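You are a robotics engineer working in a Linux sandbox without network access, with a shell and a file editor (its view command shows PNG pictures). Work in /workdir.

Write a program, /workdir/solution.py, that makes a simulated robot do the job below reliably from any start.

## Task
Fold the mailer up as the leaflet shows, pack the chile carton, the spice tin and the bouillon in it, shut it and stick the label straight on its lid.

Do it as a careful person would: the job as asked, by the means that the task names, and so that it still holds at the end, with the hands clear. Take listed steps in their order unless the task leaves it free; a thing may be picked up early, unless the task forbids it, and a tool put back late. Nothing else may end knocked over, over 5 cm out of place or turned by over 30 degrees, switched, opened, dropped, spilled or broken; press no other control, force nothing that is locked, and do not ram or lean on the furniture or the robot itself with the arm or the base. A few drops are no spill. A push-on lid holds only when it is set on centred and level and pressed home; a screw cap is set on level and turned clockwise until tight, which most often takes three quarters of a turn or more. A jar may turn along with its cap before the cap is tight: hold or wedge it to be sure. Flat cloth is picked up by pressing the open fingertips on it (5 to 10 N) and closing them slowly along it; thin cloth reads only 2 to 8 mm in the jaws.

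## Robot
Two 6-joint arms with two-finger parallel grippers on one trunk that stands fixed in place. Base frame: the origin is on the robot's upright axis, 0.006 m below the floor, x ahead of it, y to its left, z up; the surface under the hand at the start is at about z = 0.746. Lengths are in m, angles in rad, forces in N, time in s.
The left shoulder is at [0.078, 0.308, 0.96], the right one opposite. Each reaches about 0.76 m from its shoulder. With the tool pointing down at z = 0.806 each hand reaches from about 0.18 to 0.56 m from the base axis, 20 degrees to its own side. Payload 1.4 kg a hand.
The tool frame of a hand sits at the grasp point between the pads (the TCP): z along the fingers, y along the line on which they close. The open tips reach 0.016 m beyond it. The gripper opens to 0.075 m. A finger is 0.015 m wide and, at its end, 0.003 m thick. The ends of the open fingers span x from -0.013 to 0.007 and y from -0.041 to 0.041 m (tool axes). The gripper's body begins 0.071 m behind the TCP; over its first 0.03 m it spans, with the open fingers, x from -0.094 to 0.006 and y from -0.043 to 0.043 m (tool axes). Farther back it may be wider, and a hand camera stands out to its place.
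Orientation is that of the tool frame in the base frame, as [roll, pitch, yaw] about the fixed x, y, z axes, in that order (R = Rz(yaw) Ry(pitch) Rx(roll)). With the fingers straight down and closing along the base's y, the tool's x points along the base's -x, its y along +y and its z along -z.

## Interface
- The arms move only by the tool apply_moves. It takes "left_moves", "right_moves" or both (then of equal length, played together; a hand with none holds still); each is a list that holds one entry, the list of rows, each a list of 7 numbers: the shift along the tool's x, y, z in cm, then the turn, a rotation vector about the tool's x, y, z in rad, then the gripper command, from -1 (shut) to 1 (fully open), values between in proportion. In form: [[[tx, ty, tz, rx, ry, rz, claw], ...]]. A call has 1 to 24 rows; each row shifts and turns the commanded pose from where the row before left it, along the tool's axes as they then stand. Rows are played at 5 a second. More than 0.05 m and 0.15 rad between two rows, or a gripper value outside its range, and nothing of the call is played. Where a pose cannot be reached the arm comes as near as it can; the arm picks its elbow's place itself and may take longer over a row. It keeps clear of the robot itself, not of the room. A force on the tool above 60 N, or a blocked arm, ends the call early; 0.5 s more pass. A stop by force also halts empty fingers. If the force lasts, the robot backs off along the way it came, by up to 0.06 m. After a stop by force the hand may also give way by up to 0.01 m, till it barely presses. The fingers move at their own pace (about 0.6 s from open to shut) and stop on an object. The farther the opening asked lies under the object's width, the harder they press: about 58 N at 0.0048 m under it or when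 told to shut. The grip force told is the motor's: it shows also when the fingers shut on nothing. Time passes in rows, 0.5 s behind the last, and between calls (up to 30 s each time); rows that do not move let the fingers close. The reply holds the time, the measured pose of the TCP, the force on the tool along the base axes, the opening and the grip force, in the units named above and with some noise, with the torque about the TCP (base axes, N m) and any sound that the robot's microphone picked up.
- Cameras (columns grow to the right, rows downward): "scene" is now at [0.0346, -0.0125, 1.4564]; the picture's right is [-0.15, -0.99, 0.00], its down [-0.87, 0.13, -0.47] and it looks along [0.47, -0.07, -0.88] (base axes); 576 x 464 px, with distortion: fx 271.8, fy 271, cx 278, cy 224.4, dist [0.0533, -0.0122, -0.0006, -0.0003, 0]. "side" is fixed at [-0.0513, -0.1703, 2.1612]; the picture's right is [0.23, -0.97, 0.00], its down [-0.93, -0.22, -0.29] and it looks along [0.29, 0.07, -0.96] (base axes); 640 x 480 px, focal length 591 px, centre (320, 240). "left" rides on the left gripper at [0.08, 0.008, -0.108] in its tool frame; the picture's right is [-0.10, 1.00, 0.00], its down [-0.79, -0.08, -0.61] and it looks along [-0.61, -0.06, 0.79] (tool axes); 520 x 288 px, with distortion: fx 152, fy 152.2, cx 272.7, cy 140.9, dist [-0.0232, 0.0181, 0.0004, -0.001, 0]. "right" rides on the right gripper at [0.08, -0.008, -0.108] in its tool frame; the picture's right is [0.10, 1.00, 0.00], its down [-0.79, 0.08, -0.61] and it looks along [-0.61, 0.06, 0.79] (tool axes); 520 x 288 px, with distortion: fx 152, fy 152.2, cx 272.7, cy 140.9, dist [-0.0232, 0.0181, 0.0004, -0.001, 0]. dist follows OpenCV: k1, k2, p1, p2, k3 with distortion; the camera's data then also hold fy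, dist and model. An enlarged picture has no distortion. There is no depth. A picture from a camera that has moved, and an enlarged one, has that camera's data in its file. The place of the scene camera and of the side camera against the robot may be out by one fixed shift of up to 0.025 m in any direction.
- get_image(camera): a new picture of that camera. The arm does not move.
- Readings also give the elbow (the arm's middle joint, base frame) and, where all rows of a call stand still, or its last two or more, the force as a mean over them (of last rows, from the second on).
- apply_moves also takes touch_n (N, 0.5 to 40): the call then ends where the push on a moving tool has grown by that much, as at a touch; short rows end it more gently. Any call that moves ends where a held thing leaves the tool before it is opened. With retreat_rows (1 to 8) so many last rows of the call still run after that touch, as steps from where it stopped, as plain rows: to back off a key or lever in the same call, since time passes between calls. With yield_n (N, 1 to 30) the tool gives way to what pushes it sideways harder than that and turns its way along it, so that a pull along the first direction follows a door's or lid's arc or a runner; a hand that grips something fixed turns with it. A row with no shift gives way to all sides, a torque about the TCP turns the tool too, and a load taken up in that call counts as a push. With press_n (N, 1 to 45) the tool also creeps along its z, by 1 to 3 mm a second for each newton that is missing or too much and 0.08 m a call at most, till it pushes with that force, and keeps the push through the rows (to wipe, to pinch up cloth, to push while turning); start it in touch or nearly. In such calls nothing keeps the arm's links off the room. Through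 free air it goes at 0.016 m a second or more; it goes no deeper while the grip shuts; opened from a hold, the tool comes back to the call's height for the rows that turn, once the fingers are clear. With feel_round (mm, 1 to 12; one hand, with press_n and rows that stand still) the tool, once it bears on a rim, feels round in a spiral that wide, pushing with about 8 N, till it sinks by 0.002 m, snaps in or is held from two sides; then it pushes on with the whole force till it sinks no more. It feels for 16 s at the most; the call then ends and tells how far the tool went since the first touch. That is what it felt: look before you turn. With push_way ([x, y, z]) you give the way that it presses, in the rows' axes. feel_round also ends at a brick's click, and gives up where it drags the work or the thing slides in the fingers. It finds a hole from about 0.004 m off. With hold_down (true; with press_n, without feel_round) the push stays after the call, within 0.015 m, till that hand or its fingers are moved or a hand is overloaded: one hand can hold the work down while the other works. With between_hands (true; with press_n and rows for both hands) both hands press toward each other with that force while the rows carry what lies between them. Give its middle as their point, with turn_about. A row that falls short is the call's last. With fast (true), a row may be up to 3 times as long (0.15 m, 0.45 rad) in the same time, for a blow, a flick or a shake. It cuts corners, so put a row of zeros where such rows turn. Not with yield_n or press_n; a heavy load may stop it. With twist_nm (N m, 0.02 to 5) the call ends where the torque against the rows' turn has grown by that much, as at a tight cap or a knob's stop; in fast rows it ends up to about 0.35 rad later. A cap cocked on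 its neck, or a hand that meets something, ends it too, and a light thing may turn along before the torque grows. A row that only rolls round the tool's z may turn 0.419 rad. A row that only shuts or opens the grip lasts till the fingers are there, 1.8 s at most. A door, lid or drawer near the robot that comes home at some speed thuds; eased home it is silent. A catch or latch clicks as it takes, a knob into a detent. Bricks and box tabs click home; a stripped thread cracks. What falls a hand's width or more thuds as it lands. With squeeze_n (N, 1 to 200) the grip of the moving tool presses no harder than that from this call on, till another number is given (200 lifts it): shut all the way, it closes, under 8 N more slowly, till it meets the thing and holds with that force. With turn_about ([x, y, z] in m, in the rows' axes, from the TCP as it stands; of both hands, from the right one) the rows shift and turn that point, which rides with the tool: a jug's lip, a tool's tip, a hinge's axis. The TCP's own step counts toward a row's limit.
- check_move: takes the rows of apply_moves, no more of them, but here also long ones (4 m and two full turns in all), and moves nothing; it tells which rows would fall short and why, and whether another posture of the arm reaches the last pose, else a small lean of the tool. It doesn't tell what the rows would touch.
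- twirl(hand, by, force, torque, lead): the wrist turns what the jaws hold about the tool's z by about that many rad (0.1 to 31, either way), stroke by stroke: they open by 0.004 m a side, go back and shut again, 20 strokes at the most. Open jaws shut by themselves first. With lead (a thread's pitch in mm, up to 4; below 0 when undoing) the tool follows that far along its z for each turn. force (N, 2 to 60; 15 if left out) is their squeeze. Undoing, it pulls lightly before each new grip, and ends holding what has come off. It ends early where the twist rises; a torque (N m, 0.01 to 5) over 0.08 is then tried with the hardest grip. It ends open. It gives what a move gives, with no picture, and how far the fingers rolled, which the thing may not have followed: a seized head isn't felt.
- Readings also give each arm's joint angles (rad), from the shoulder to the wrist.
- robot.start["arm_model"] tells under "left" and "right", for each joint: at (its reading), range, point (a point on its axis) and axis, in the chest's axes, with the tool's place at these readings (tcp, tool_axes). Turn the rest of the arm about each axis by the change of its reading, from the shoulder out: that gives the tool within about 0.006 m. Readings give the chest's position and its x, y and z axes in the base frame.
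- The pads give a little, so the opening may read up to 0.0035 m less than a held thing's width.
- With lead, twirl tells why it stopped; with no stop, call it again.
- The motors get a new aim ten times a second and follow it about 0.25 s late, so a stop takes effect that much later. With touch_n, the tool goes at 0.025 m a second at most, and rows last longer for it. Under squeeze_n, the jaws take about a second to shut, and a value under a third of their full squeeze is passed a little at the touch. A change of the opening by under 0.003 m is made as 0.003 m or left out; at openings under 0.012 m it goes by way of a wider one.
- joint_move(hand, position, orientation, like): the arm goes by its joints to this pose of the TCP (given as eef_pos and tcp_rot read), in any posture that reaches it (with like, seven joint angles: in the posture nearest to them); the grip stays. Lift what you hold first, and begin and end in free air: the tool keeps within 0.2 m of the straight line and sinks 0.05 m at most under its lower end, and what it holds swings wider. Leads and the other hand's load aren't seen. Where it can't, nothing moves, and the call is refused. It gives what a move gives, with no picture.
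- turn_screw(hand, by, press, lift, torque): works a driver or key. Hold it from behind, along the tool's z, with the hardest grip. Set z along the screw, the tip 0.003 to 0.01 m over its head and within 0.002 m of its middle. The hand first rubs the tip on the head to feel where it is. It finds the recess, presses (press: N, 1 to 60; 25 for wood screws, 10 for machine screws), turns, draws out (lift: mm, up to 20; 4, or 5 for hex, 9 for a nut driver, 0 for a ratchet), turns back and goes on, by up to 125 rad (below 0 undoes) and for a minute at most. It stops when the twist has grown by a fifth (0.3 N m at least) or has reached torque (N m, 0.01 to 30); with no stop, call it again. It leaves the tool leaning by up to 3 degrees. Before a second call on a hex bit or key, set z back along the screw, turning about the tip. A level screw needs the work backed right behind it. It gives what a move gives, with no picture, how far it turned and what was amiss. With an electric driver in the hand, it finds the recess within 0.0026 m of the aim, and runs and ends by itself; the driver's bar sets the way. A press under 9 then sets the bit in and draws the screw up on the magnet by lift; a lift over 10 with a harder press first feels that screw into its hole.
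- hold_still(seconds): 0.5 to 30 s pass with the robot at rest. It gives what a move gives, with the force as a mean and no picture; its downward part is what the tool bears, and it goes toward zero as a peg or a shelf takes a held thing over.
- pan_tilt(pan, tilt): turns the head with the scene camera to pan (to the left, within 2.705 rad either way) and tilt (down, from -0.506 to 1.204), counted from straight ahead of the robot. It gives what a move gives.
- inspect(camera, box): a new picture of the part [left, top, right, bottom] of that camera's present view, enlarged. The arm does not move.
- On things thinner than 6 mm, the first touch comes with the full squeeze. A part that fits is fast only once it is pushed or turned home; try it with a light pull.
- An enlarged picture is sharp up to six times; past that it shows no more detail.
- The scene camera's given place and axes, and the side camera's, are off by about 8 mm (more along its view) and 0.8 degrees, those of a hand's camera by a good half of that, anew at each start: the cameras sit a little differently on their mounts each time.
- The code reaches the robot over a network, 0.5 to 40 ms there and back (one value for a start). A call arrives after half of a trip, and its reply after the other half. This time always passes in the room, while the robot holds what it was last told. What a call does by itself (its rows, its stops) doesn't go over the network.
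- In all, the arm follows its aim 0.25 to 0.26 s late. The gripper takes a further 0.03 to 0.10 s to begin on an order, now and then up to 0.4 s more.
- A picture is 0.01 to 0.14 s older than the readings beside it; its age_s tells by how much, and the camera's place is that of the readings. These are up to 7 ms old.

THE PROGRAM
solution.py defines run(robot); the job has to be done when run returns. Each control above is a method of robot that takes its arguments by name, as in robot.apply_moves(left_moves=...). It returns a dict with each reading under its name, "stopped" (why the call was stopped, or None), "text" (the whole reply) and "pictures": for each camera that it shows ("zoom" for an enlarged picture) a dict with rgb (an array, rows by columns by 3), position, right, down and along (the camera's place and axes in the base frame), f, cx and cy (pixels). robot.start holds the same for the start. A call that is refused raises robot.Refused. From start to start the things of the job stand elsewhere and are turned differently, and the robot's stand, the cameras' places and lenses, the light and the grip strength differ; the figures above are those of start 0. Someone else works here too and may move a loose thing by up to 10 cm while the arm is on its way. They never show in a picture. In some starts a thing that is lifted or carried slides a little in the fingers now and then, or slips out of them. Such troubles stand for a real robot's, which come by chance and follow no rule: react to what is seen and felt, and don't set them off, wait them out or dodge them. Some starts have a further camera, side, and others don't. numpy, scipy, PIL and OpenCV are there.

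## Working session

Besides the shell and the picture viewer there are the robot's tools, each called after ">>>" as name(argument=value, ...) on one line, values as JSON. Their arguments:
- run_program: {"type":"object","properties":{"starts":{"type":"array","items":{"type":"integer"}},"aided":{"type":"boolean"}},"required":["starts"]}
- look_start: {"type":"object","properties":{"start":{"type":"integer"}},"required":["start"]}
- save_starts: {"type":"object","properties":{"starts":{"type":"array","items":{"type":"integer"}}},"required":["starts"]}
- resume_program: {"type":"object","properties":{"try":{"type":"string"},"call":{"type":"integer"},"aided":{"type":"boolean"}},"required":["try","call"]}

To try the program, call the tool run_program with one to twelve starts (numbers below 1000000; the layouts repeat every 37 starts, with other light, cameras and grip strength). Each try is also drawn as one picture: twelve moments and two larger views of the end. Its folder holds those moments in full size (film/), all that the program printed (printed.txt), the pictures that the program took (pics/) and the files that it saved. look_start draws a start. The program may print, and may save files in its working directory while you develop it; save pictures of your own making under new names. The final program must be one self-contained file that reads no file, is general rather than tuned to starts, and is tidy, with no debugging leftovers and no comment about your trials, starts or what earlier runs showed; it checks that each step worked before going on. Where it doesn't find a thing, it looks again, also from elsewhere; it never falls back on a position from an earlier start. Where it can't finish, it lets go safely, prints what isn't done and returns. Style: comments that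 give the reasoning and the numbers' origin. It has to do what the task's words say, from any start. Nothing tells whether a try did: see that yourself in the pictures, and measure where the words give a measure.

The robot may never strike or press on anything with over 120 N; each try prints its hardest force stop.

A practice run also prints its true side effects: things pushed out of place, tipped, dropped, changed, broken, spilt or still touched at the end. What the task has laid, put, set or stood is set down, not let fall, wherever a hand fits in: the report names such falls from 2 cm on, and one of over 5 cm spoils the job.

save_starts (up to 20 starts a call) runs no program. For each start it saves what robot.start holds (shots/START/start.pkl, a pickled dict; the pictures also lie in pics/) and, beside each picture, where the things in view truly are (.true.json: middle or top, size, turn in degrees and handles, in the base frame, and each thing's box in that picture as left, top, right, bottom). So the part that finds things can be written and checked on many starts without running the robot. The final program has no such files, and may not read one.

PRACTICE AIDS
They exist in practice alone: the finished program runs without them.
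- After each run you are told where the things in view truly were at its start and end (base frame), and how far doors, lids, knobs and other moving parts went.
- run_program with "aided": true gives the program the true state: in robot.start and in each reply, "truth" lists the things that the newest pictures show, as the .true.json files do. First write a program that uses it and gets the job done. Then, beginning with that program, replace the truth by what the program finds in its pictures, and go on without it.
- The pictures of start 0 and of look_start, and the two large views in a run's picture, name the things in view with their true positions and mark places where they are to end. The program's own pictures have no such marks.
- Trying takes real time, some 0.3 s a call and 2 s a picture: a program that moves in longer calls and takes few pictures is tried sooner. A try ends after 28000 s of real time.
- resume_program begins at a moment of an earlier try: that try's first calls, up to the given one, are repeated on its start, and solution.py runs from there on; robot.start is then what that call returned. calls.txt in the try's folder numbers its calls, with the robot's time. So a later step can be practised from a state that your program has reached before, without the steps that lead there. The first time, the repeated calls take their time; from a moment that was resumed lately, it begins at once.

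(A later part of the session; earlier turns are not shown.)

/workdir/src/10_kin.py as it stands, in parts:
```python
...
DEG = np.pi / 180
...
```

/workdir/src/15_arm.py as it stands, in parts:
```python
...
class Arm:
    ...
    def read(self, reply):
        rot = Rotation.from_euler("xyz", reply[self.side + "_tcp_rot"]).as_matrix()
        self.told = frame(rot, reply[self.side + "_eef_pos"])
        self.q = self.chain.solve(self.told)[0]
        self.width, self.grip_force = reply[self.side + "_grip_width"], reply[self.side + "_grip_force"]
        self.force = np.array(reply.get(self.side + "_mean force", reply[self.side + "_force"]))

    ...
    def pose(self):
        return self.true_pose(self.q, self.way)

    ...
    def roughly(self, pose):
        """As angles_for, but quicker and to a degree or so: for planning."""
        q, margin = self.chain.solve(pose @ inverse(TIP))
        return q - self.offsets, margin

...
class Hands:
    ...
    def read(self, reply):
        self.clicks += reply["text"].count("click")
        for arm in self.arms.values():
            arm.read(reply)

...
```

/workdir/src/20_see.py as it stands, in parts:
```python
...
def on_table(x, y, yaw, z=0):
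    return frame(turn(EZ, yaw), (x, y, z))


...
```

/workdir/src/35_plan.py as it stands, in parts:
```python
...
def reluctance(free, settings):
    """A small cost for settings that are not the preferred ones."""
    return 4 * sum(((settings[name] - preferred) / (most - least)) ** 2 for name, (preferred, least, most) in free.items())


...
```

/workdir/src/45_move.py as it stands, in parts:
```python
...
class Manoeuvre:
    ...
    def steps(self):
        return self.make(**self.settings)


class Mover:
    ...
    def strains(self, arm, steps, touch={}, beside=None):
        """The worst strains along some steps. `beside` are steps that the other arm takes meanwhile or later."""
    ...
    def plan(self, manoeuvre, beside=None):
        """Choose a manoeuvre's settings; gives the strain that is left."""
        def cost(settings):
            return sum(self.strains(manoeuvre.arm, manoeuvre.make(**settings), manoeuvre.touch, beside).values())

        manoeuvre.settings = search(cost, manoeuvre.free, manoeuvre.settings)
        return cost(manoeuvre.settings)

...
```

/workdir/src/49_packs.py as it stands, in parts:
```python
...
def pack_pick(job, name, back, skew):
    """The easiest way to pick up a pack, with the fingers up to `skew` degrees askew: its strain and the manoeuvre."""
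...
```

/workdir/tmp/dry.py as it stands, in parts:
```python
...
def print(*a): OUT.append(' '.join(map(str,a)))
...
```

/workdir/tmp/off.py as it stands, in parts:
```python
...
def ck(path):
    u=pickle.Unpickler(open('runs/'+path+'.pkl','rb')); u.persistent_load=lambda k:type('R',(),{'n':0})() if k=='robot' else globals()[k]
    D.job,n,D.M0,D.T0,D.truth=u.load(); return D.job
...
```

```bash
cd /workdir; cat src/49_packs.py | cut -c1-165
```

```text
# -------------------------------------------------------- handling the packs

def pack_grip(pack, back, skew=0):
    """The hand's pose in a pack's frame: it leans back along the pack, with the fingertips 6 mm over the table."""
    return frame(turn(EZ, skew * DEG) @ turn(EY, back * DEG) @ pointing(-EZ, EX), (0, 0, 6 * MM - pack.half[2]))


def is_on_edge(pack):
    return bool(pack.half[2] > pack.half[1])


def pack_pick(job, name, back, skew):
    """The easiest way to pick up a pack, with the fingers up to `skew` degrees askew: its strain and the manoeuvre."""
    pack = job.room.things[name]

    def pick(arm, end):
        def make(back, skew, opening):
            at = pack.pose @ pack_grip(pack, back, end + skew)
            return [Step(shifted(at, 0.045 * EZ), opening=opening), Step(at, rows=4), Step(shifted(at, 0.025 * EZ), rows=3)]

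        return Manoeuvre(arm, make, {name: 40}, back=back, skew=(0, -skew, skew), opening=(0.075, 2 * pack.half[1] + 0.016, 0.075))

    return (np.inf, None) if is_on_edge(pack) else job.easiest(pick(arm, end) for arm in (job.left, job.right) for end in (0, 180))


@contextmanager
def picked_up(job, name, pick):
    """Take a pack, and give the hand's pose against it. After trouble on the way it is put back, if it is still held."""
    def is_held():
        return arm.grip_force > 1.2 and abs(arm.width - 2 * pack.half[1]) < 0.008

    arm, pack = pick.arm, job.room.things[name]
    above, at, lifted = pick.steps()
    job.travel(arm, above.pose, above.opening, rest=2)
    if job.has_moved(name, arm):
        raise Trouble(f"the {name} has moved")
    # Going down reverses some joints, which shifts the hand: so it settles only just over the pack.
    job.move(arm, [Step(shifted(at.pose, 0.02 * EZ), rows=2)])
    job.hands.settle(arm, within=2 * MM)
    job.move(arm, [at])
    for _ in range(8):      # the fingertips are to be low, but if they bore on the table they would stick to it under so light a squeeze
        if arm.force[2] > 1.8:
            job.move(arm, [Step(shifted(arm.goal, 0.6 * MM * EZ))], rest=0)
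        elif arm.pose[2, 3] > at.pose[2, 3] + 4 * MM:
            job.move(arm, [Step(shifted(arm.goal, -2 * MM * EZ))], rest=0)
    if name == "spice tin":
        job.grip(arm, 10)
    else:
        job.clasp(arm, 2 * pack.half[1])
    if not is_held():
        raise Trouble(f"the fingers have missed the {name}")
    del job.room.things[name]
    try:
        job.move(arm, [lifted])
        if arm.grip_force < 0.7:
            raise Trouble(f"the {name} has stayed behind")
        arm.load = carry(inverse(at.pose) @ pack.pose, np.sign(BALL) * (pack.half + 6 * MM))
        yield pack_grip(pack, pick.settings["back"], pick.settings["skew"])
    except Trouble:
        job.hands.move({arm: Step(arm.goal, rows=5)})
        if is_held() and arm.pose[2, 3] > at.pose[2, 3] + 0.01:
            job.travel(arm, above.pose)
            job.move(arm, [at])
        raise
    finally:
        arm.load = NO_LOAD


def bare_table(job, arm):
    """A test for points: do all lie on bare table? That is as pale as it is round the mailer; the floor is darker."""
    def test(points):
        return np.any([view.sample(view.project(points)[None], light) > 0.8 for view, light in seen], axis=0).all()

    seen = []
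    for view in (job.eyes.view(), job.eyes.view(arm)):
        light = soft(view.rgb.min(-1)) * view.open
        around = view.sample(view.project(carry(job.mailer.pose, EDGE_POINTS + 0.03 * EDGE_NORMALS))[None], light)
        seen.append((view, light / max(np.percentile(around, 80), 0.75)))
    return test


def grip_strain(job, arm, name, pose):
    return sum(job.strains(arm, [Step(shifted(pose, 0.045 * EZ), opening=0.075), Step(pose)], {name: 200}).values())


def is_handy(job, arm, name, pose):
    return grip_strain(job, arm, name, pose) < 4


def other_things(job, name, keep_out):
    """Points on the table that a pack has to keep off."""
    return np.vstack([keep_out, *(carry(thing.pose, np.sign(BALL) * (thing.half + 0.02))
                                  for other, thing in job.room.things.items() if other != name)]) * (1, 1, 0)


def free_spots(job, name, arm, keep_out):
    """Poses on the table for a pack, the nearest first; those from which an arm could not pack it come last."""
    pack, is_bare, others = job.room.things[name], bare_table(job, arm), other_things(job, name, keep_out)
    places = [(*(arm.chain.points[0, :2] + polar(reach, heading)), yaw) for heading in range(-60, 61, 5) for reach in np.arange(0.26, 0.57, 0.02)
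              for yaw in (*np.radians(heading + np.array([180, 150, 210])), place_of(pack.pose)[2])]
    for handy, place in product((True, False), sorted(places, key=lambda place: np.linalg.norm(place[:2] - pack.pose[:2, 3]))):
        spot = Block(on_table(*place, job.room.table + pack.half[2]), 2 * pack.half)
        if (spot.distance(others + spot.pose[2, 3] * EZ).min() > 0.022 and is_bare(carry(spot.pose, CUBE[::2] * pack.half))
                and is_handy(job, arm, name, spot.pose @ pack_grip(pack, 29)) == handy):
            yield spot.pose


def shove(job, name):
    """Move a pack that no hand can take by 60 mm, to where it is handier. The shut fingers push it square on the middle
    of a side, which topples one that stands; where there is no room for that, they bear on its top and draw it."""
    def moving(arm, way, half):
        def make(gap, out, back, spin):
            rot, top = turn(EZ, -np.pi / 2) @ leaning(arm, out, back, spin), pack.pose[:3, 3] + pack.half[2] * EZ
            start = top - (half + gap) * way - 0.008 * EZ if half else top + (0.03 - gap) * way
            end, down = start + (0.06 + gap * bool(half)) * way, NO_PUSH if half else -3.5 * EZ
            return [Step(frame(rot, at), push, 0, rows) for at, push, rows in (
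                (start + 0.04 * EZ, NO_PUSH, 1), (start, down, 5), (end, down, 12), (end + 0.04 * EZ - 0.015 * way, NO_PUSH, 4))]

        return Manoeuvre(arm, make, {name: 200}, gap=(0.03, 0.012, 0.03), out=(0, -60, 60), back=(0, -50, 62), spin=(0, -120, 120))

    def awkward(way):
        spot = Block(shifted(pack.pose, 0.06 * way), 2 * pack.half)
        strain = min(grip_strain(job, arm, name, spot.pose @ pack_grip(pack, back, end)) for arm in arms for back in (0, 29) for end in (0, 180))
        off_middle = np.hypot(spot.pose[0, 3] - 0.42, abs(spot.pose[1, 3]) - 0.32)      # of a hand's reach
        return min(strain / 4, 20) + 100 * off_middle + 10 * (spot.distance(others).min() < 5 * MM) + job.random.uniform(0, 3)

    pack, arms = job.room.things[name], (job.left, job.right)
    others = other_things(job, name, carry(job.mailer.pose, footprint(job.mailer))) + pack.pose[2, 3] * EZ
    ways = [(sign * pack.pose[:3, i], pack.half[i]) for i in range(is_on_edge(pack), 2) for sign in (1, -1)]
    ways += [(np.append(polar(1, heading), 0), 0) for heading in range(0, 360, 45) if not is_on_edge(pack)]
    ranked = sorted(((awkward(way) + 5 * (not half), way, half) for way, half in ways), key=lambda option: option[0])
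    options = {moving(arm, way, half): cost for cost, way, half in ranked[:6] for arm in arms}
    job.perform(min(options, key=lambda manoeuvre: options[manoeuvre] + job.plan(manoeuvre)))
    if is_on_edge(pack):
        del job.room.things[name]


def nudge(job, start, shift, force):
    """Move the shut fingertips along in the box from a point (mm, the mailer's axes): against a pack's side, or
    pressed on its top. The latter would take the box along, so then the other hand holds the far side wall down."""
    def make(out, back, spin):
        def at(place, force=0):
            return Step(job.mailer.hand(place, leaning(arm, out, back, spin)), -force * EZ, 0, 4)

        end, above = start + shift, start * (0.7, 1, 1) + 75 * EZ
        return [at(above), at(start + 18 * EZ), at(start, force), at(end, force), at(end + 18 * EZ), at(above)]

    arm, job.steadying = (job.left, job.right) if start[0] < 0 else (job.right, job.left)
    touch = dict.fromkeys(PACKS, 30) | dict.fromkeys(PANELS, 16)
    steps = job.steps_for(Manoeuvre(arm, make, touch, out=(0, -27, 20), back=(33, 30, 38), spin=(15, 0, 22)))
    if force:
        wall = -100 * arm.sign
        pressing((wall, wall - 1, wall + 1), (0, -40, 20), 12, height=63)(job, job.steadying, steps)
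    job.reach(arm, steps[0])
    job.move(arm, steps[1:2])
    job.hands.settle(arm, within=2 * MM, tries=2)
    job.move(arm, steps[2:3])
    leads = {}
    for _ in range(2):
        job.bear_on({arm: steps[3]}, {arm: np.eye(3)[:2]}, leads)
    job.move(arm, steps[4:], rest=0)


def set_aside(job, name, keep_out):
    """Move a pack to where it is clear of some points and handy for packing; or at least toward that."""
    pack = job.room.things[name]
    strain, pick = pack_pick(job, name, (15, -30, 45), 8)
    if strain > 12:
        return shove(job, name)
    arm, grip = pick.arm, pack_grip(pack, pick.settings["back"], pick.settings["skew"])
    blank = carry(job.mailer.pose, footprint(job.mailer))       # with an awkward grip, only a halfway place may be in reach
    ways = (spot @ frame(turn(EZ, end)) @ grip for points in (keep_out, blank) for spot in free_spots(job, name, arm, points) for end in (0, np.pi))
    down = next((pose for pose in ways if is_handy(job, arm, name, pose)), None)
    if down is None:
        return shove(job, name)
    with picked_up(job, name, pick):
        job.travel(arm, shifted(down, 0.025 * EZ))
        job.move(arm, [Step(shifted(down, -MM * EZ), rows=5)])
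    job.room.things[name] = Block(down @ inverse(grip), 2 * pack.half)
    job.withdraw(arm)


# Where each pack is set down (mm along the mailer's x): side by side, a fingertip apart, and 10 mm clear of where
# the lid's wings come down. The last one pushes the tin up to the first.
PACK_PLACES = {"chile carton": -52, "spice tin": 3, "bouillon": 52}


def in_mailer(job, name):
    """A pack's corners: their x, y and z (mm) in the mailer's frame."""
    return carry(inverse(job.mailer.pose), job.room.things[name].corners()).T / MM


def outer_side(job, name):
    """The middle (mm, the mailer's axes) of the side that a pack turns to the nearer side wall."""
    corners = in_mailer(job, name)
    return corners[:, np.argsort(corners[0] * corners[0].mean())[4:]].mean(1)


def overhang(job, name):
    """How many mm a pack reaches from its own place into that of the next."""
    return in_mailer(job, name)[0].max() - PACK_PLACES[name] - PACKS[name][1] / 2 / MM


def pack_lowering(job, arm, x, size, grip):
    def make(lean):
        def at(x, z):
            """The fingers are thick at the height of the rim: beside a wall they lean away from it."""
            tilt = -np.sign(x) * lean * DEG
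            middle = (x * MM, 3 * MM, z * MM + (CARD + size[2] + size[1] * abs(tilt)) / 2)
            return job.mailer.pose @ frame(turn(EY, tilt) @ turn(EZ, -np.pi / 2), middle) @ grip

        aside = np.interp(x, (-30, 0, 20, 50), (0, 9, 9, 6))      # it comes down clear of the one before
        return [Step(at(0.9 * x + aside / 2, 80)), Step(at(x + aside, 32)), Step(at(x + aside, 4), rows=3), Step(at(x, 3), rows=2),
                Step(at(x, -1), rows=2), Step(at(x, -1), opening=size[1] + 0.005, rows=3),
                Step(at(0.9 * x, 24), rows=3), Step(at(0.5 * x, 90))]

    return Manoeuvre(arm, make, dict.fromkeys(PACKS, 60), lean=(0, 0, 16))


def put_in(job, name, x):
    # The hand leans back, or the fingers' slanting edge would meet the open lid.
    strain, pick = pack_pick(job, name, (29, 26, 46), 6)
    if strain > 12:
        if job.mailer.encloses(job.room.things[name].pose[:3, 3]):      # but it lies too near a wall: draw it by its top
            now_x, now_y, heights = in_mailer(job, name)
            return nudge(job, np.array([now_x.mean(), now_y.mean(), heights.max()]), (x - now_x.mean(), -now_y.mean(), 0), 1.5)
        return set_aside(job, name, around(job.mailer.corners(), 0.04))
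    arm, size = pick.arm, 2 * job.room.things[name].half
    with picked_up(job, name, pick) as grip:
        job.travel(arm, job.steps_for(pack_lowering(job, arm, x, size, grip))[0].pose, rest=2)
        job.look()
        # It may have slid between the fingers on the way.
        match, held = fit_pack(job.eyes.view(arm), name, Block(arm.pose @ inverse(grip), size), free=(0, 4))
        if match > 0.7:
            grip = shifted(grip, -(grip @ inverse(arm.pose) @ held)[0, 3] * EX)
        steps = job.steps_for(pack_lowering(job, arm, x, size, grip))
        job.move(arm, steps[:2])
        job.hands.settle(arm, within=1.5 * MM)
        job.move(arm, steps[2:3], rest=0)
        if arm.pose[2, 3] > arm.goal[2, 3] + 8 * MM:
            job.room_lacking = min(job.room_lacking + 3, 8)
            raise Trouble(f"the {name} has come down on something")
        job.bear_on({arm: steps[3]}, {arm: job.mailer.pose[:3, :1].T}, leads := {})
        down, opened = moved(steps[4:6], leads[arm])
        job.move(arm, [down])
    job.release(arm, opened)
    job.room.things[name] = Block(job.mailer.pose @ on_table(1.1 * x * MM, 6 * MM, -np.pi / 2, (CARD + size[2]) / 2), size)
    job.move(arm, steps[6:], rest=0)


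def is_packed(job, name):
    """Whether a pack lies clear of the tuck flap, with room for the next pack and for fingertips at the side wall."""
    job.find(name)
    y = in_mailer(job, name)[1]
    return abs(outer_side(job, name)[0]) < 89 and overhang(job, name) < 14 and -62 < y.min() and y.max() < 68


def push_inward(job, name):
    """The lid's wings come down at 90 mm from the middle, and may slant inward by 7: push a pack in to 76.
    The fingertips slide down the wall, at 94 mm; their thick part meets the pack 8 mm ahead of them."""
    def is_clear():
        job.find(name)
        return np.abs(in_mailer(job, name)[0]).max() < 83

    def push():
        x, y, _ = outer_side(job, name)
        nudge(job, np.array([94 * np.sign(x), y, 8]), -10 * np.sign(x) * EX, 0)

    with suppress(Trouble):     # the wings may pass all the same, and shutting the lid will tell
        insist(job, f"push the {name} clear of the wall", is_clear, push, tries=2)


def packing(job):
    if not any(job.mailer.encloses(thing.pose[:3, 3]) for thing in job.room.things.values()):
        making_room(job)
    for name in 2 * list(PACKS):      # twice, as one may have pushed another
        insist(job, f"pack the {name}", lambda: is_packed(job, name), lambda: put_in(job, name, PACK_PLACES[name] + job.room_lacking), tries=7)
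        job.room_lacking = 0.7 * max(overhang(job, name), 0)
    for name in reversed(PACKS):
        push_inward(job, name)
    job.hiding = [carry(inverse(job.mailer.pose), job.room.things.pop(name).corners(3 * MM)) for name in PACKS]
```

```bash
cd /workdir; f=runs/108_start113/log.txt; a=$(grep -n "pack the bouillon" $f | head -1 | cut -d: -f1); sed -n "$((a-14)),$((a+75))p" $f | sed 's/ \(CAR\|TIN\)[0-9,/-]*//g' | grep -v "recheck \(chile\|spice\|label\)\| insist " | cut -c1-130
```

```text
648 picked_up l256,-126,3 e1,0,1 f-2,-1,1 |
649 picked_up l256,-126,3 e1,0,1 f-2,-1,1 |
650 picked_up l256,-126,3 e1,0,1 f-2,-1,1 |
651 picked_up l256,-126,3 e1,0,1 f-2,-1,1 |
652 picked_up l256,-126,3 e1,0,1 f-2,-1,1 |
653 picked_up l256,-126,3 e1,0,1 f-2,-1,1 |
654 picked_up l256,-126,3 e1,0,1 f-2,-1,1 |
655 picked_up l256,-126,3 e1,0,1 f-2,-1,1 |
656 picked_up l256,-126,3 e1,0,1 f-2,-1,1 |
657 picked_up l256,-126,3 e1,0,1 f-2,-1,1 |
658 picked_up l256,-126,3 e1,0,1 f-2,-1,1 |
659 picked_up l256,-126,3 e1,0,1 f-2,-1,1 |
660 picked_up l256,-126,3 e1,0,1 f-2,-1,1 |
661 picked_up l256,-126,3 e1,0,1 f-2,-1,1 |
>> While trying to pack the bouillon: the fingers have missed the bouillon.
669 look 0.98 0.3,1.5/-0.1
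670 recheck bouillon None True 0.95 err 0,0,1/0
673 recheck bouillon left True 0.98 err -5,-1,1/0
674 picked_up l255,-126,25 e-1,1,-1 f1,0,1 |
675 picked_up l255,-126,5 e0,1,2 f0,0,1 |
676 picked_up l255,-126,5 e-1,1,-1 f-1,0,2 |
677 picked_up l255,-126,5 e-1,0,-1 f-1,0,2 |
678 picked_up l255,-126,5 e0,2,-1 f-1,0,1 |
679 picked_up l255,-126,5 e0,2,-1 f-1,-1,1 |
680 picked_up l255,-126,5 e0,2,-1 f-1,-1,1 |
681 picked_up l255,-126,5 e0,2,-1 f-2,-1,1 |
682 picked_up l255,-126,5 e0,2,-1 f-1,-1,1 |
683 picked_up l255,-126,5 e0,2,-1 f-1,-1,1 |
684 picked_up l255,-126,5 e0,2,-1 f-1,-1,1 |
685 picked_up l255,-126,5 e0,2,-1 f-1,-1,1 |
686 picked_up l255,-126,5 e0,2,-1 f-2,-1,1 |
687 picked_up l255,-126,5 e0,2,-1 f-1,-1,1 |
688 picked_up l255,-126,5 e0,2,-1 f-1,0,1 |
689 picked_up l255,-126,5 e0,2,-1 f-1,-1,1 |
690 picked_up l255,-126,5 e0,2,-1 f-2,-1,1 |
691 picked_up l255,-126,5 e1,3,0 f-1,0,1 |
692 picked_up l255,-126,5 e1,3,0 f0,0,1 |
693 picked_up l255,-126,5 e1,3,-1 f0,0,1 | BOU282,-178,741/64/0
694 picked_up l255,-126,5 e1,4,0 f0,0,1 |
695 picked_up l255,-126,5 e1,3,-1 f-2,-1,1 |
696 picked_up l255,-126,5 e0,3,-1 f-1,0,1 |
697 picked_up l255,-126,5 e1,5,0 f-1,0,1 |
698 picked_up l255,-126,5 e1,4,0 f-2,-1,1 |
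699 picked_up l255,-126,5 e0,4,-1 f-2,-1,2 | BOU283,-178,741/64/0
700 picked_up l255,-126,5 e2,6,0 f-1,0,1 |
701 picked_up l255,-126,5 e1,5,0 f-1,0,1 | BOU284,-178,741/64/0
702 picked_up l255,-126,5 e0,4,-1 f-2,-1,1 | BOU284,-179,741/64/0
703 picked_up l255,-126,5 e1,6,0 f-2,0,1 |
704 picked_up l255,-126,5 e1,6,0 f-1,0,1 |
705 picked_up l255,-126,5 e1,5,0 f-1,0,1 w43.9/2 | BOU285,-179,741/64/0
706 picked_up l255,-126,30 e-6,2,-9 f0,1,-3 | BOU281,-171,748/65/11
707 picked_up l255,-126,30 e-6,2,-9 f0,0,-3 |
>> While trying to pack the bouillon: the bouillon has stayed behind.
717 recheck bouillon None True 0.95 err -1,-1,1/0
720 recheck bouillon left True 0.98 err -5,-1,1/-0
721 picked_up l249,-125,25 e-2,0,-1 f0,0,1 |
723 picked_up l249,-125,5 e-1,-1,0 f0,0,1 |
724 picked_up l249,-125,5 e0,-2,-1 f0,0,1 |
725 picked_up l249,-125,5 e-1,-1,-1 f-1,0,1 |
726 picked_up l249,-125,5 e0,-1,-1 f0,0,1 |
727 picked_up l249,-125,5 e0,-1,-1 f0,0,1 |
728 picked_up l249,-125,5 e0,-2,-1 f0,0,1 |
729 picked_up l249,-125,5 e0,-1,-1 f0,0,1 | BOU281,-170,741/65/0
730 picked_up l249,-125,5 e0,-1,0 f0,0,1 |
731 picked_up l249,-125,5 e0,-2,-1 f0,1,3 |
732 picked_up l249,-125,5 e1,-1,-1 f0,1,3 |
733 picked_up l249,-125,5 e-2,-5,0 f-2,-1,6 |
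734 picked_up l249,-125,5 e0,-4,-1 f-1,0,4 | BOU280,-170,741/65/0
735 picked_up l249,-125,5 e0,-3,-1 f0,0,1 | BOU279,-170,741/65/0
736 picked_up l249,-125,5 e0,-3,-1 f-2,-1,2 |
737 picked_up l249,-125,5 e0,-3,-1 f0,0,2 |
738 picked_up l249,-125,5 e0,-2,-1 f-2,-1,2 |
739 picked_up l249,-125,5 e-1,-6,0 f-3,-1,5 |
740 picked_up l249,-125,5 e0,-5,0 f-1,0,2 |
741 picked_up l249,-125,5 e1,-5,0 f0,1,4 | BOU278,-169,741/65/0
742 picked_up l249,-125,5 e-2,-8,0 f-2,-1,6 |
743 picked_up l249,-125,5 e-1,-7,0 f-2,-1,3 | BOU277,-169,741/65/0
744 picked_up l249,-125,5 e-1,-6,0 f-1,-1,1 | BOU276,-169,741/65/0
745 picked_up l249,-125,5 e-1,-6,0 f-2,-1,4 |
746 picked_up l249,-125,5 e0,-6,0 f-1,0,2 |
747 picked_up l249,-125,5 e1,-5,0 f0,0,1 |
748 picked_up l249,-125,5 e1,-6,0 f-1,0,1 |
749 picked_up l249,-125,5 e0,-4,0 f-1,0,1 |
750 picked_up l249,-125,5 e0,-5,0 f0,0,1 |
```

```bash
cd /workdir; f=runs/108_start113/log.txt; grep -n "easiest . pack_pick\|^>>\|w[0-9.]*/[0-9]* *|.*BOU\|set_aside.*BOU" $f | sed 's/ \(CAR\|TIN\)[0-9,/-]*//g;s/While trying to//' | cut -c1-120 | head -50; sed -n 690,696p runs/108_start113/calls.txt | cut -c1-200; grep -n "grip_force" dev.py | cut -c1-220
```

```text
26:>>  move the chile carton out of the way: the chile carton has moved.
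30:>>  move the chile carton out of the way: the chile carton has moved.
84:>>  fold the front wall: the finger has run ahead and may have slipped off.
329:easiest r pack_pick 26,6,0 plate:28
336:562 picked_up r364,-188,5 e0,-2,-1 f0,0,0 w49.8/4 | BOU220,-285,741/-81/0
382:608 picked_up r364,-188,30 e1,2,-2 f0,0,-2 w44.4/2 | BOU222,-285,764/-76/5
383:610 set_aside travel | BOU276,-179,759/63/4
384:611 set_aside r259,-125,4 e-3,-1,0 f1,-2,3 | BOU281,-177,741/64/0
427:>>  pack the bouillon: the fingers have missed the bouillon.
465:705 picked_up l255,-126,5 e1,5,0 f-1,0,1 w43.9/2 | BOU285,-179,741/64/0
468:>>  pack the bouillon: the bouillon has stayed behind.
509:>>  pack the bouillon: the fingers have missed the bouillon.
548:>>  pack the bouillon: the fingers have missed the bouillon.
574:>>  pack the bouillon: the fingers have missed the bouillon.
600:>>  pack the bouillon: the fingers have missed the bouillon.
605:>> Trying once more: could not pack the bouillon.
607:easiest l pack_pick 39,-4,0 Lfe:10 Lbe:11 Lo:22 Lt:18 Li:7 spice tin:7
641:>>  pack the bouillon: the fingers have missed the bouillon.
661:>>  pack the bouillon: the fingers have missed the bouillon.
687:>>  pack the bouillon: the fingers have missed the bouillon.
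704:>>  pack the bouillon: the fingers have missed the bouillon.
749:1074 by_front_wall r25,-66,36 e1,-4,-7 f0,0,0 w2.2/34 | MAI404,79,735/-90/0 BOU405,20,745/179/0
753:1080 play l-126,63,146 e-1,0,-1 f-1,3,0 w2.4/29 | BOU405,20,744/179/0
763:1104 by_front_wall l-4,-66,36 e-3,-2,-3 f-1,0,2 w2.5/34 | MAI403,79,735/-90/0 BOU404,20,744/179/0
690 1222.0 s apply_moves
691 1223.3 s apply_moves
692 1224.4 s apply_moves
693 1226.5 s apply_moves
694 1227.9 s apply_moves
695 1229.2 s apply_moves
696 1231.3 s apply_moves
57:    say(r.n,tag,*[f"{a.side[0]}{ints(f(a.goal))} e{ints(f(a.pose)-f(a.goal))} f{ints(a.force@M[:3,:3])}"+(f" w{a.width*1000:.1f}/{r.last[a.side+'_grip_force']:.0f}" if a.width>.001 and r.last.get(a.side+'_grip_force',
```

```bash
cd /workdir; f=runs/108_start119/log.txt; a=$(grep -n "pack the chile" $f | head -1 | cut -d: -f1); sed -n "$((a-4)),\$p" $f | sed 's/ \(BOU\|TIN\)[0-9,/-]*//g;s/While trying to//' | grep "recheck chile\|^>>\|easiest . pack_pick\|CAR" | cut -c1-130 | head -60
```

```text
510 recheck chile carton None None 0.00
511 recheck chile carton right True 0.86 err -20,-16,0/-10
513 recheck chile carton left True 0.98 err 0,3,0/-0
>>  pack the chile carton: the chile carton has moved.
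519 recheck chile carton None None 0.00
520 recheck chile carton right True 0.87 err -20,-15,0/-5
526 picked_up l-462,134,4 e-5,6,14 f0,-1,5 | CAR560,524,754/-6/0
532 picked_up l-462,134,8 e-6,6,10 f0,0,1 | CAR560,524,755/-6/0
535 picked_up l-462,134,7 e-7,7,12 f0,-1,4 | CAR561,519,755/-6/0
536 picked_up l-462,134,7 e-8,8,12 f1,-1,4 | CAR561,517,755/-6/0
537 picked_up l-462,134,7 e-8,8,12 f1,-1,4 | CAR561,515,755/-6/0
538 picked_up l-462,134,7 e-8,8,12 f0,-1,3 | CAR561,519,755/-6/0
539 picked_up l-462,134,7 e-8,8,12 f0,-1,3 | CAR561,516,755/-6/0
540 picked_up l-462,134,7 e-8,8,12 f0,-1,3 | CAR561,515,755/-6/0
541 picked_up l-462,134,7 e-8,8,12 f0,0,4 | CAR562,519,755/-6/0
542 picked_up l-462,134,7 e-8,9,12 f0,0,4 | CAR561,516,755/-6/0
543 picked_up l-462,134,7 e-8,9,12 f1,-1,3 | CAR561,515,755/-6/0
544 picked_up l-462,134,7 e-8,9,12 f1,-2,4 | CAR562,519,755/-7/0
545 picked_up l-462,134,7 e-8,9,12 f1,-1,3 | CAR562,516,755/-7/0
546 picked_up l-462,134,7 e-8,9,12 f1,-2,4 | CAR561,515,755/-7/0
547 picked_up l-462,134,7 e-8,9,12 f1,-1,3 | CAR562,519,755/-7/0
548 picked_up l-462,134,7 e-8,9,12 f1,-1,4 | CAR562,516,755/-7/0
549 picked_up l-462,134,7 e-8,9,12 f1,-1,3 | CAR562,515,755/-7/0
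550 picked_up l-462,134,7 e-8,9,12 f0,-1,3 | CAR562,519,755/-8/0
551 picked_up l-462,134,7 e-9,10,12 f1,-1,3 | CAR562,516,755/-7/0
552 picked_up l-462,134,7 e-8,10,12 f0,0,3 | CAR562,515,755/-7/0
553 picked_up l-462,134,7 e-9,10,12 f0,0,3 | CAR562,519,755/-8/0
554 picked_up l-462,134,7 e-9,10,12 f0,0,3 | CAR562,516,755/-8/0
555 picked_up l-462,134,7 e-9,10,12 f1,0,3 | CAR562,515,755/-8/0
556 picked_up l-462,134,7 e-9,10,12 f0,0,3 | CAR563,519,755/-8/0
557 picked_up l-462,134,7 e-9,10,12 f0,0,3 | CAR562,516,755/-8/0
558 picked_up l-462,134,7 e-9,11,12 f0,1,4 | CAR562,515,755/-8/0
559 picked_up l-462,134,7 e-9,10,12 f0,1,3 | CAR563,520,755/-9/0
560 picked_up l-462,134,7 e-9,11,12 f0,0,3 | CAR562,516,755/-9/0
561 picked_up l-462,134,7 e-9,11,12 f1,-1,3 | CAR562,515,755/-9/0
562 picked_up l-462,134,7 e-9,10,11 f1,-2,3 | CAR563,520,755/-9/0
563 picked_up l-462,134,7 e-9,11,12 f0,0,4 | CAR562,516,755/-9/0
564 picked_up l-462,134,7 e-9,11,12 f1,-1,4 | CAR562,515,755/-9/0
565 picked_up l-462,134,7 e-9,10,11 f1,-2,3 | CAR563,519,755/-9/0
566 picked_up l-462,134,7 e-9,11,12 f0,0,4 | CAR562,516,754/-9/0
567 picked_up l-462,134,7 e-9,11,12 f1,-1,4 | CAR562,515,755/-9/0
568 picked_up l-462,134,7 e-9,10,11 f1,-2,4 | CAR562,519,754/-9/0
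569 picked_up l-462,134,7 e-9,11,12 f0,-1,4 | CAR562,516,754/-9/0
570 picked_up l-462,134,7 e-9,11,12 f0,-1,4 | CAR562,515,755/-9/0
571 picked_up l-462,134,7 e-9,10,11 f1,-2,4 | CAR562,519,755/-9/0
572 picked_up l-462,134,7 e-9,11,12 f1,-1,4 | CAR562,516,755/-9/0
573 picked_up l-462,134,7 e-9,11,12 f1,-1,4 | CAR562,515,755/-9/0
574 picked_up l-462,134,7 e-9,10,11 f1,-2,4 | CAR562,519,755/-10/0
575 picked_up l-462,134,7 e-9,11,12 f0,0,4 | CAR562,516,755/-10/0
576 picked_up l-462,134,7 e-9,11,12 f1,-1,4 | CAR562,515,755/-10/0
577 picked_up l-462,134,7 e-9,10,11 f1,-2,3 | CAR562,519,755/-10/0
578 picked_up l-462,134,7 e-9,11,12 f0,0,4 | CAR562,516,755/-10/0
579 picked_up l-462,134,7 e-9,11,11 f1,-2,4 | CAR561,515,755/-10/0
580 picked_up l-462,134,7 e-9,10,11 f1,-1,4 | CAR562,519,755/-10/0
581 picked_up l-462,134,7 e-9,11,12 f0,0,4 | CAR562,516,755/-10/0
582 picked_up l-462,134,7 e-9,11,11 f1,-2,4 | CAR561,515,755/-10/0
583 picked_up l-462,134,7 e-9,10,11 f1,-2,3 | CAR562,519,755/-10/0
584 picked_up l-462,134,7 e-9,11,12 f0,0,4 | CAR561,516,754/-10/0
585 picked_up l-462,134,7 e-9,11,12 f1,-1,4 | CAR561,515,755/-10/0
586 picked_up l-462,134,7 e-9,10,11 f1,-2,3 | CAR562,519,755/-11/0
```

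```bash
cd /workdir; for d in runs/108_start* runs/107_start*; do echo -n "${d#runs/} "; grep "picked_up [lr][-0-9]*,[-0-9]*,\(2[6-9]\|3[0-9]\) .* w" $d/log.txt | sed 's/.*picked_up \(.\).* w\([0-9./]*\).*/\1\2/' | tr '\n' ' '; echo; done | cut -c1-150; sed -n 1,122p src/47_job.py | cut -c1-165
```

```text
108_start113 l51.6/3 l51.7/2 l47.7/12 r44.4/2 
108_start119 l51.5/2 l47.6/12 l51.5/3 l47.8/7 r45.5/3 r45.8/3 
108_start127 l47.8/12 l51.6/3 l47.8/12 r45.8/3 
108_start136 l51.7/4 l51.7/4 l47.6/10 l47.8/10 
108_start137 l47.7/12 l51.2/3 l47.9/12 r45.4/2 l45.6/2 
108_start144 l47.8/12 l51.8/4 l52.1/6 l47.8/12 r45.8/4 r45.8/4 
108_start147 l47.7/12 l51.5/3 l47.7/12 r45.5/4 
108_start173 l53.4/2 l51.7/3 l51.7/3 l47.9/11 l48.3/9 r45.9/4 
108_start174 l51.8/3 l47.9/12 l51.8/5 l48.2/14 l45.9/4 
108_start181 l47.8/10 l47.8/12 l51.5/3 l47.8/11 r45.5/4 r45.5/3 
108_start218 l47.9/12 l47.9/12 l51.7/3 l47.9/11 r46.0/4 r46.0/4 
108_start255 l47.9/10 l47.6/12 l51.7/4 l47.6/13 r45.6/4 r45.6/6 
107_start101 l51.9/4 l51.9/4 l47.9/11 l47.9/12 r47.3/4 
107_start102 l51.6/4 l48.1/8 l51.9/2 l47.7/12 l47.7/12 r47.5/3 
107_start103 l51.0/3 l51.4/2 l47.7/11 r45.1/3 r45.4/3 
107_start104 l51.7/3 l52.5/3 l47.7/13 r46.4/7 r45.8/4 
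107_start105 l47.6/11 l51.6/4 l48.0/12 r48.0/7 r45.6/4 
107_start106 l51.6/3 l47.6/12 l51.6/3 l48.4/9 r47.0/3 
107_start107 l47.6/14 
107_start108 l47.5/13 l52.1/2 l51.8/4 l47.9/11 r45.9/3 
107_start109 l47.6/14 l52.2/5 l48.3/12 r45.8/3 r45.8/3 
107_start110 l47.7/12 l52.2/4 l47.8/10 r45.6/4 
107_start111 l51.6/3 l47.7/12 l51.6/3 l47.7/12 r45.6/4 r45.6/2 
107_start112 l47.7/14 l52.2/7 l47.7/8 r45.9/5 
# ---------------------------------------------- keeping track of the things

ROUGH_TABLE = 0.742     # from the robot's description, to about 0.01 m; the calibration measures it


class Job(Mover):
    """Moves the arms, and keeps up what is known of the mailer and of the things around it."""

    def __init__(self, robot):
        super().__init__(Hands(robot), Room(Mailer(frame(pos=ROUGH_TABLE * EZ)), ROUGH_TABLE))
        self.eyes = Eyes(self.hands, self.room)
        self.covered = set()        # creases that no longer show
        self.hiding = []            # the corners, in its frame, of things that lie in or on the mailer
        self.seen_angles = dict(self.mailer.angles)
        self.work_place = None      # the pose in which the blank is to be folded
        self.room_lacking = 0       # mm by which the next pack has to go beside its place
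        self.missed_at = {}         # the corners at which a hand last failed to see a thing
        self.random = np.random.default_rng(1)

    def lookouts(self):
        """Cameras to look with (None is the head's): as they stand, and then with each hand somewhere else."""
        yield from (None, self.left, self.right)
        for shift in ((0.02, 0.2, 0), (0.14, -0.04, 0), (-0.02, -0.1, 0.03)):
            for arm in (self.left, self.right):
                self.travel(arm, shifted(self.rest_pose(arm), np.multiply(shift, (1, arm.sign, 1))))
                yield from (None, arm)

    def recheck(self, name, camera=None, thing=None):
        """Look closely where a thing is thought to be, and tell whether it is there; None if that place is hidden."""
        new, thing = thing is not None, thing or self.room.things[name]
        view = self.eyes.view(camera, thing.corners(0.03), [name, "leaflet"])       # the leaflet stands behind everything
        if name in PACKS:
            shown, (match, pose) = share_shown(view, thing), fit_pack(view, name, thing)
            if match < 0.62 and shown > 0.6:
                match, pose = fit_turned(view, name, thing)
                shown = share_shown(view, Block(pose, 2 * thing.half)) if match > 0.62 else shown
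            least = 0.75 if new or not np.allclose(Block(pose, 2 * thing.half).corners(), thing.corners(), atol=0.015) else 0.62
        else:
            shown, (match, pose) = share_shown(view, thing.label()), fit_feeder(view, thing, new)
            least = 0.87 if new or not camera else 0.62      # a near hand shades the thing
        found = bool(match > least) if shown > 0.6 or shown > (0.3 if new else 0.15) and match > 0.93 else None
        if found:
            self.room.things[name] = type(thing)(pose, 2 * thing.half)
        return found

    def has_moved(self, name, camera=None):
        """Whether someone has moved a thing since it was found. A view that has told so wrongly is not asked again."""
        before = self.room.things[name].corners()
        if np.allclose(before, self.missed_at.pop(name, np.inf), atol=5 * MM):
            return False
        if self.recheck(name, camera) is False or not np.allclose(self.room.things[name].corners(), before, atol=0.01):
            self.missed_at[name] = before
        return name in self.missed_at

    def update(self, name):
        """Find a thing anew unless the first camera that shows its place shows it there."""
        sightings = (self.recheck(name, camera) for camera in (None, self.right, self.left))
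        if name not in self.room.things or not next((found for found in sightings if found is not None), True):
            self.find(name)
            self.park(self.left, self.right)

    def find(self, name):
        """Find a pack or the feeder, wherever it is."""
        if name in self.room.things and any(self.recheck(name, camera) for camera in (None, self.right, self.left)):
            return
        for standing in (False, True):      # a pack that has slipped from the fingers may not lie flat
            for camera in self.lookouts():
                view, table = self.eyes.view(camera, wanted=[name]), self.room.table
                score, thing = seek_pack(view, table, name, standing) if name in PACKS else seek_feeder(view, table)
                if score > (0.1 if standing or name not in PACKS else 0.25) and self.recheck(name, camera, thing) and (camera is None or self.recheck(name) is not Fa
                    return
        raise Trouble(f"the {name} is not to be seen")

    def find_leaflet(self):
        """It only has to be kept clear of: if it does not show, it is not where the hands work."""
        sightings = []
        for camera in (None, self.right):
            view = self.eyes.view(camera, wanted=["leaflet"])
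            view.open *= 1 - cv2.dilate(view.paint(self.mailer.looks(view.pose[:3, 3])), np.ones((9, 9)))
            sightings.append(seek_leaflet(view, self.room.table))
        score, leaflet = max(sightings, key=lambda sighting: sighting[0])
        if score > 0.33:
            self.room.things["leaflet"] = leaflet

    def look(self, expected={}):
        """Measure the mailer's place and creases. `expected` are the angles of those that were just worked.
        From above alone, heights are uncertain: so parked hands also look, from the sides."""
        mailer = self.mailer
        mailer.angles |= expected
        standing = {flap.name for flap in raised_flaps(mailer)} | set(expected)
        creases = [name for name in PANELS if name in standing - self.covered and "wall top" not in name]
        unsure = [name for name in creases if name in expected or expected and "wing" in name]      # a touch will turn a wing
        cameras = [None] + [arm for arm in (self.left, self.right) if creases and self.parked(arm)]
        before, fits = {name: self.seen_angles[name] for name in creases}, []
        for count, guess in enumerate(Mailer(mailer.pose, mailer.angles | angles) for angles in ({}, {}, before)):
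            if count:
                guess.pose = seek_mailer(self.eyes.view(), guess, (place_of(guess.pose), (0.15, 0.15, 60 * DEG)))[1]
            space = around(np.vstack([guess.corners(), Mailer(guess.pose, guess.angles | before).corners()]), 0.03)
            views = [self.eyes.view(camera, space) for camera in cameras]
            for view in views:
                view.open *= 1 if view is views[0] else 0.6     # the hands' places are known less well
                for corners in self.hiding:
                    view.open *= 1 - view.paint([(carry(guess.pose, corners), 1)])
            fits.append(fit_mailer(views, guess, creases, unsure))
            if fits[-1][0] > 0.85:
                break
        match, seen = max(fits, key=lambda fit: fit[0])
        if match < 0.72:
            raise Trouble("the mailer does not look as it should")
        for thing in self.room.things.values():
            if mailer.encloses(thing.pose[:3, 3]):
                thing.pose = seen.pose @ inverse(mailer.pose) @ thing.pose
        mailer.pose, mailer.angles, self.seen_angles = seen.pose, seen.angles, dict(seen.angles)

    def look_if_still(self):
        """Look again once a hand has arrived: someone may have moved the mailer meanwhile."""
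        before = self.mailer.pose
        self.look()
        if np.linalg.norm(place_of(inverse(before) @ self.mailer.pose) * (1, 1, 0.1)) > 0.012:
            raise Trouble("the mailer has moved")
```

```bash
cd /workdir; sed -n 330,384p runs/108_start113/log.txt | sed 's/ \(CAR\|TIN\)[0-9,/-]*//g;s/picked_up //' | cut -c1-80 | awk '{printf "%s ;; ", $0} NR%2==0{print ""}'; echo; sed -n 57p dev.py | cut -c200-420; sed -n 706,748p runs/108_start113/log.txt | grep -v "picked_up\|insist" | cut -c1-130
```

```text
554 recheck bouillon right True 0.94 err 1,-2,1/-0 ;; 555 r364,-188,25 e-3,-7,-4 f-1,0,1 | ;; 
558 r364,-188,5 e-1,-3,-1 f0,-1,2 | ;; 559 r364,-188,5 e-1,-3,-2 f0,0,-1 | ;; 
560 r364,-188,5 e-1,-2,-1 f0,0,-1 | ;; 561 r364,-188,5 e-1,-2,-1 f0,-1,-1 | BOU220,-285,741/-82/0 ;; 
562 r364,-188,5 e0,-2,-1 f0,0,0 w49.8/4 | BOU220,-285,741/-81/0 ;; 563 r364,-188,5 e-1,-2,-1 f0,0,-1 | ;; 
564 r364,-188,5 e0,-1,-1 f0,0,0 | ;; 565 r364,-188,5 e0,-1,-1 f0,0,-1 | BOU219,-283,741/-77/0 ;; 
566 r364,-188,5 e0,-1,-1 f0,0,0 | ;; 567 r364,-188,5 e0,-1,-1 f0,0,-1 | ;; 
568 r364,-188,5 e0,-1,-1 f0,0,-1 | ;; 569 r364,-188,5 e0,-1,-1 f0,0,0 | ;; 
570 r364,-188,5 e0,-1,-1 f0,0,-1 | ;; 571 r364,-188,5 e0,-1,-1 f0,0,0 | ;; 
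572 r364,-188,5 e0,-1,-1 f0,0,-1 | ;; 573 r364,-188,5 e0,-1,-1 f0,0,-1 | ;; 
574 r364,-188,5 e0,-1,-1 f0,0,-1 | ;; 575 r364,-188,5 e0,-1,-1 f0,0,-1 | ;; 
576 r364,-188,5 e0,-1,-1 f0,0,0 | ;; 577 r364,-188,5 e0,-1,-1 f0,0,-1 | ;; 
578 r364,-188,5 e0,-1,-1 f0,0,-1 | ;; 579 r364,-188,5 e0,-1,-1 f0,0,-1 | ;; 
580 r364,-188,5 e0,-1,-1 f0,0,-1 | ;; 581 r364,-188,5 e0,-1,-1 f0,0,-1 | ;; 
582 r364,-188,5 e0,-1,-1 f0,0,-1 | ;; 583 r364,-188,5 e0,-1,-1 f0,0,-1 | ;; 
584 r364,-188,5 e0,-1,-1 f0,0,-1 | ;; 585 r364,-188,5 e0,-1,-1 f0,0,-1 | ;; 
586 r364,-188,5 e0,-1,-1 f0,0,-1 | ;; 587 r364,-188,5 e0,-1,-1 f0,0,0 | ;; 
588 r364,-188,5 e0,-1,-1 f0,0,-1 | ;; 589 r364,-188,5 e0,-1,-1 f0,0,-1 | ;; 
590 r364,-188,5 e0,-1,-1 f0,0,0 | ;; 591 r364,-188,5 e0,-1,-1 f0,0,-1 | ;; 
592 r364,-188,5 e0,-1,-1 f0,0,-1 | ;; 593 r364,-188,5 e0,-1,-1 f0,0,-1 | ;; 
594 r364,-188,5 e0,-1,-1 f0,0,0 | ;; 595 r364,-188,5 e0,-1,-1 f0,0,-1 | ;; 
596 r364,-188,5 e0,-1,-1 f0,0,-1 | ;; 597 r364,-188,5 e0,-1,-1 f0,0,-1 | ;; 
598 r364,-188,5 e0,-1,-1 f0,0,-1 | ;; 599 r364,-188,5 e0,-1,-1 f0,0,0 | ;; 
600 r364,-188,5 e0,-1,-1 f0,0,0 | ;; 601 r364,-188,5 e0,-1,-1 f0,0,-1 | ;; 
602 r364,-188,5 e0,-1,-1 f0,0,0 | ;; 603 r364,-188,5 e0,-1,-1 f0,0,0 | ;; 
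604 r364,-188,5 e0,-1,-1 f0,0,-1 | ;; 605 r364,-188,5 e0,-1,-1 f0,0,-1 | ;; 
606 r364,-188,5 e0,-1,-1 f0,0,-1 | ;; 607 r364,-188,5 e0,-1,-1 f0,0,-1 w44.5/3 | ;; 
608 r364,-188,30 e1,2,-2 f0,0,-2 w44.4/2 | BOU222,-285,764/-76/5 ;; 610 set_aside travel | BOU276,-179,759/63/4 ;; 
611 set_aside r259,-125,4 e-3,-1,0 f1,-2,3 | BOU281,-177,741/64/0 ;; 
ide+'_grip_force',0)>1.5 else '') for a in arms],'|',tru())
1020 recheck bouillon None True 0.95 err 0,-1,1/-0
1023 recheck bouillon left True 0.98 err -4,0,1/-0
plan l pack_lowering lean=16 | lid:12 tuck:10 Rw:3 (1s)
1045 put_in travel | BOU402,36,824/179/14
plan l pack_lowering lean=16 | lid:11 tuck:8 Rw:2 (1s)
1049 put_in l59,2,46 e-10,-6,-10 f0,1,0 | BOU402,30,774/180/14
1053 put_in l59,2,18 e-2,-2,1 f0,1,0 | BOU406,22,757/179/14
1054 put_in l53,2,17 e2,-1,2 f2,1,-2 | TIN410,75,745/-1/0 BOU407,24,757/179/15
1055 put_in l53,2,13 e2,0,4 f1,-1,1 | BOU407,23,756/179/15
1056 put_in l53,2,13 e5,2,6 f1,-1,1 | BOU408,19,744/179/0
1057 put_in l53,2,13 e5,2,6 f1,-1,1 |
1058 put_in l27,2,104 e5,9,12 f0,0,-1 | TIN410,76,745/-1/0
1064 recheck bouillon None True 0.90 err 1,0,0/1
1065 recheck chile carton None True 0.99 err 0,-1,0/-0
1066 recheck spice tin None True 0.91 err 1,-3,0/-6
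1067 recheck bouillon None True 0.92 err 2,0,0/1
1068 recheck bouillon None True 0.92 err 2,0,0/1
1069 recheck spice tin None True 0.91 err 1,-3,0/-7
1070 recheck chile carton None True 0.97 err 0,0,0/1
== packing call 1070 t1830 cpu161
1071 recheck label feeder None True 1.00 err 1,1,0/-0
1073 by_front_wall r25,-66,36 e6,-9,-8 f0,0,2 |
```

```bash
cd /workdir; cat > tmp/a113.py <<'E'
exec(open('/workdir/tmp/off.py').read())
j=ck('108_start113/sides'); b=j.room.things['bouillon']; b.pose=on_table(.281,-.177,64*DEG,b.pose[2,3])
def easiest(ms):
    ms=list(ms)
    for m in ms: s=j.plan(m); print(m.arm.side,round(s,1),{k:round(v,3) for k,v in m.settings.items()},round(reluctance(m.free,m.settings),1),[round(m.arm.roughly(x.pose)[1],2) for x in m.steps()],{k:round(v) for k,v in j.strains(m.arm,m.steps(),m.touch).items() if v>1})
    return 0,ms[0]
j.easiest=easiest
pack_pick(j,'bouillon',(29,26,46),6)
E
python3 tmp/a113.py 2>&1 | grep -v "^plan" | cut -c1-200; f=runs/108_start119/log.txt; a=$(grep -n "pack the chile" $f | head -1 | cut -d: -f1); sed -n "$((a-4)),\$p" $f | grep "recheck chile\|^>>" | sed 's/recheck chile carton//;s/While trying to//' | cut -c1-70 | head -44 | paste - - ; grep -h "recheck" runs/10[578]_start*/log.txt | awk '/ True /&&/err/{split($NF,a,/[,\/]/); e=sqrt(a[1]^2+a[2]^2); c=$(NF-4); n[c]++; if(e>6)m[c]++; if(e>10)k[c]++} END{for(c in n)print c,n[c],m[c],k[c]}'
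```

```text
left 0 {'back': np.float64(29.0), 'skew': np.float64(0.0), 'opening': np.float64(0.075)} 0.0 [np.float64(0.82), np.float64(0.94), np.float64(0.88)] {}
left 246.7 {'back': np.float64(26.0), 'skew': np.float64(-6.0), 'opening': np.float64(0.075)} 1.1 [np.float64(-1.37), np.float64(-1.21), np.float64(-1.28)] {'plate': 24, 'reach': 223}
right 94.4 {'back': np.float64(26.0), 'skew': np.float64(6.0), 'opening': np.float64(0.075)} 1.1 [np.float64(-0.51), np.float64(-0.51), np.float64(-0.51)] {'reach': 94}
right 0 {'back': np.float64(29.0), 'skew': np.float64(0.0), 'opening': np.float64(0.075)} 0.0 [np.float64(0.4), np.float64(0.34), np.float64(0.37)] {}
510  None None 0.00	511  right True 0.86 err -20,-16,0/-10
513  left True 0.98 err 0,3,0/-0	>>  pack the chile carton: the chile carton has moved.
519  None None 0.00	520  right True 0.87 err -20,-15,0/-5
>>  pack the chile carton: the fingers have missed the chile carton.	602  None None 0.00
603  right True 0.85 err -22,-17,0/-9	605  left True 0.98 err 0,3,0/0
>>  pack the chile carton: the chile carton has moved.	611  None None 0.00
612  right True 0.86 err -23,-16,0/-5	>>  pack the chile carton: the fingers have missed the chile carton.
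658  None None 0.00	659  right True 0.81 err -28,-14,0/-14
661  left True 0.99 err 0,3,0/1	>>  pack the chile carton: the chile carton has moved.
667  None None 0.00	668  right True 0.81 err -27,-15,0/-1
670  left True 0.98 err 0,2,0/1	>>  pack the chile carton: the chile carton has moved.
676  None None 0.00	677  right True 0.81 err -26,-16,0/-0
>>  pack the chile carton: the fingers have missed the chile carton.	726  None None 0.00
727  right True 0.79 err -35,-11,0/-20	>> Trying once more: could not pack the chile carton.
729  None None 0.00	730  right True 0.75 err -37,-9,0/-28
733  None None 0.00	734  right True 0.74 err -38,-7,0/-34
736  left True 0.93 err 0,1,0/-3	>>  pack the chile carton: the chile carton has moved.
742  None None 0.00	743  right False 0.66
744  left None 0.00	746  None None 0.00
748  left None 0.00	750  right None 0.00
753  None True 0.99 err 1,2,0/0	755  left True 0.99 err -1,3,0/0
791  None True 0.96 err 0,1,-1/1	904  None True 0.96 err 1,1,-1/0
left 284 9 4
None 2362 32 8
right 159 33 18
```

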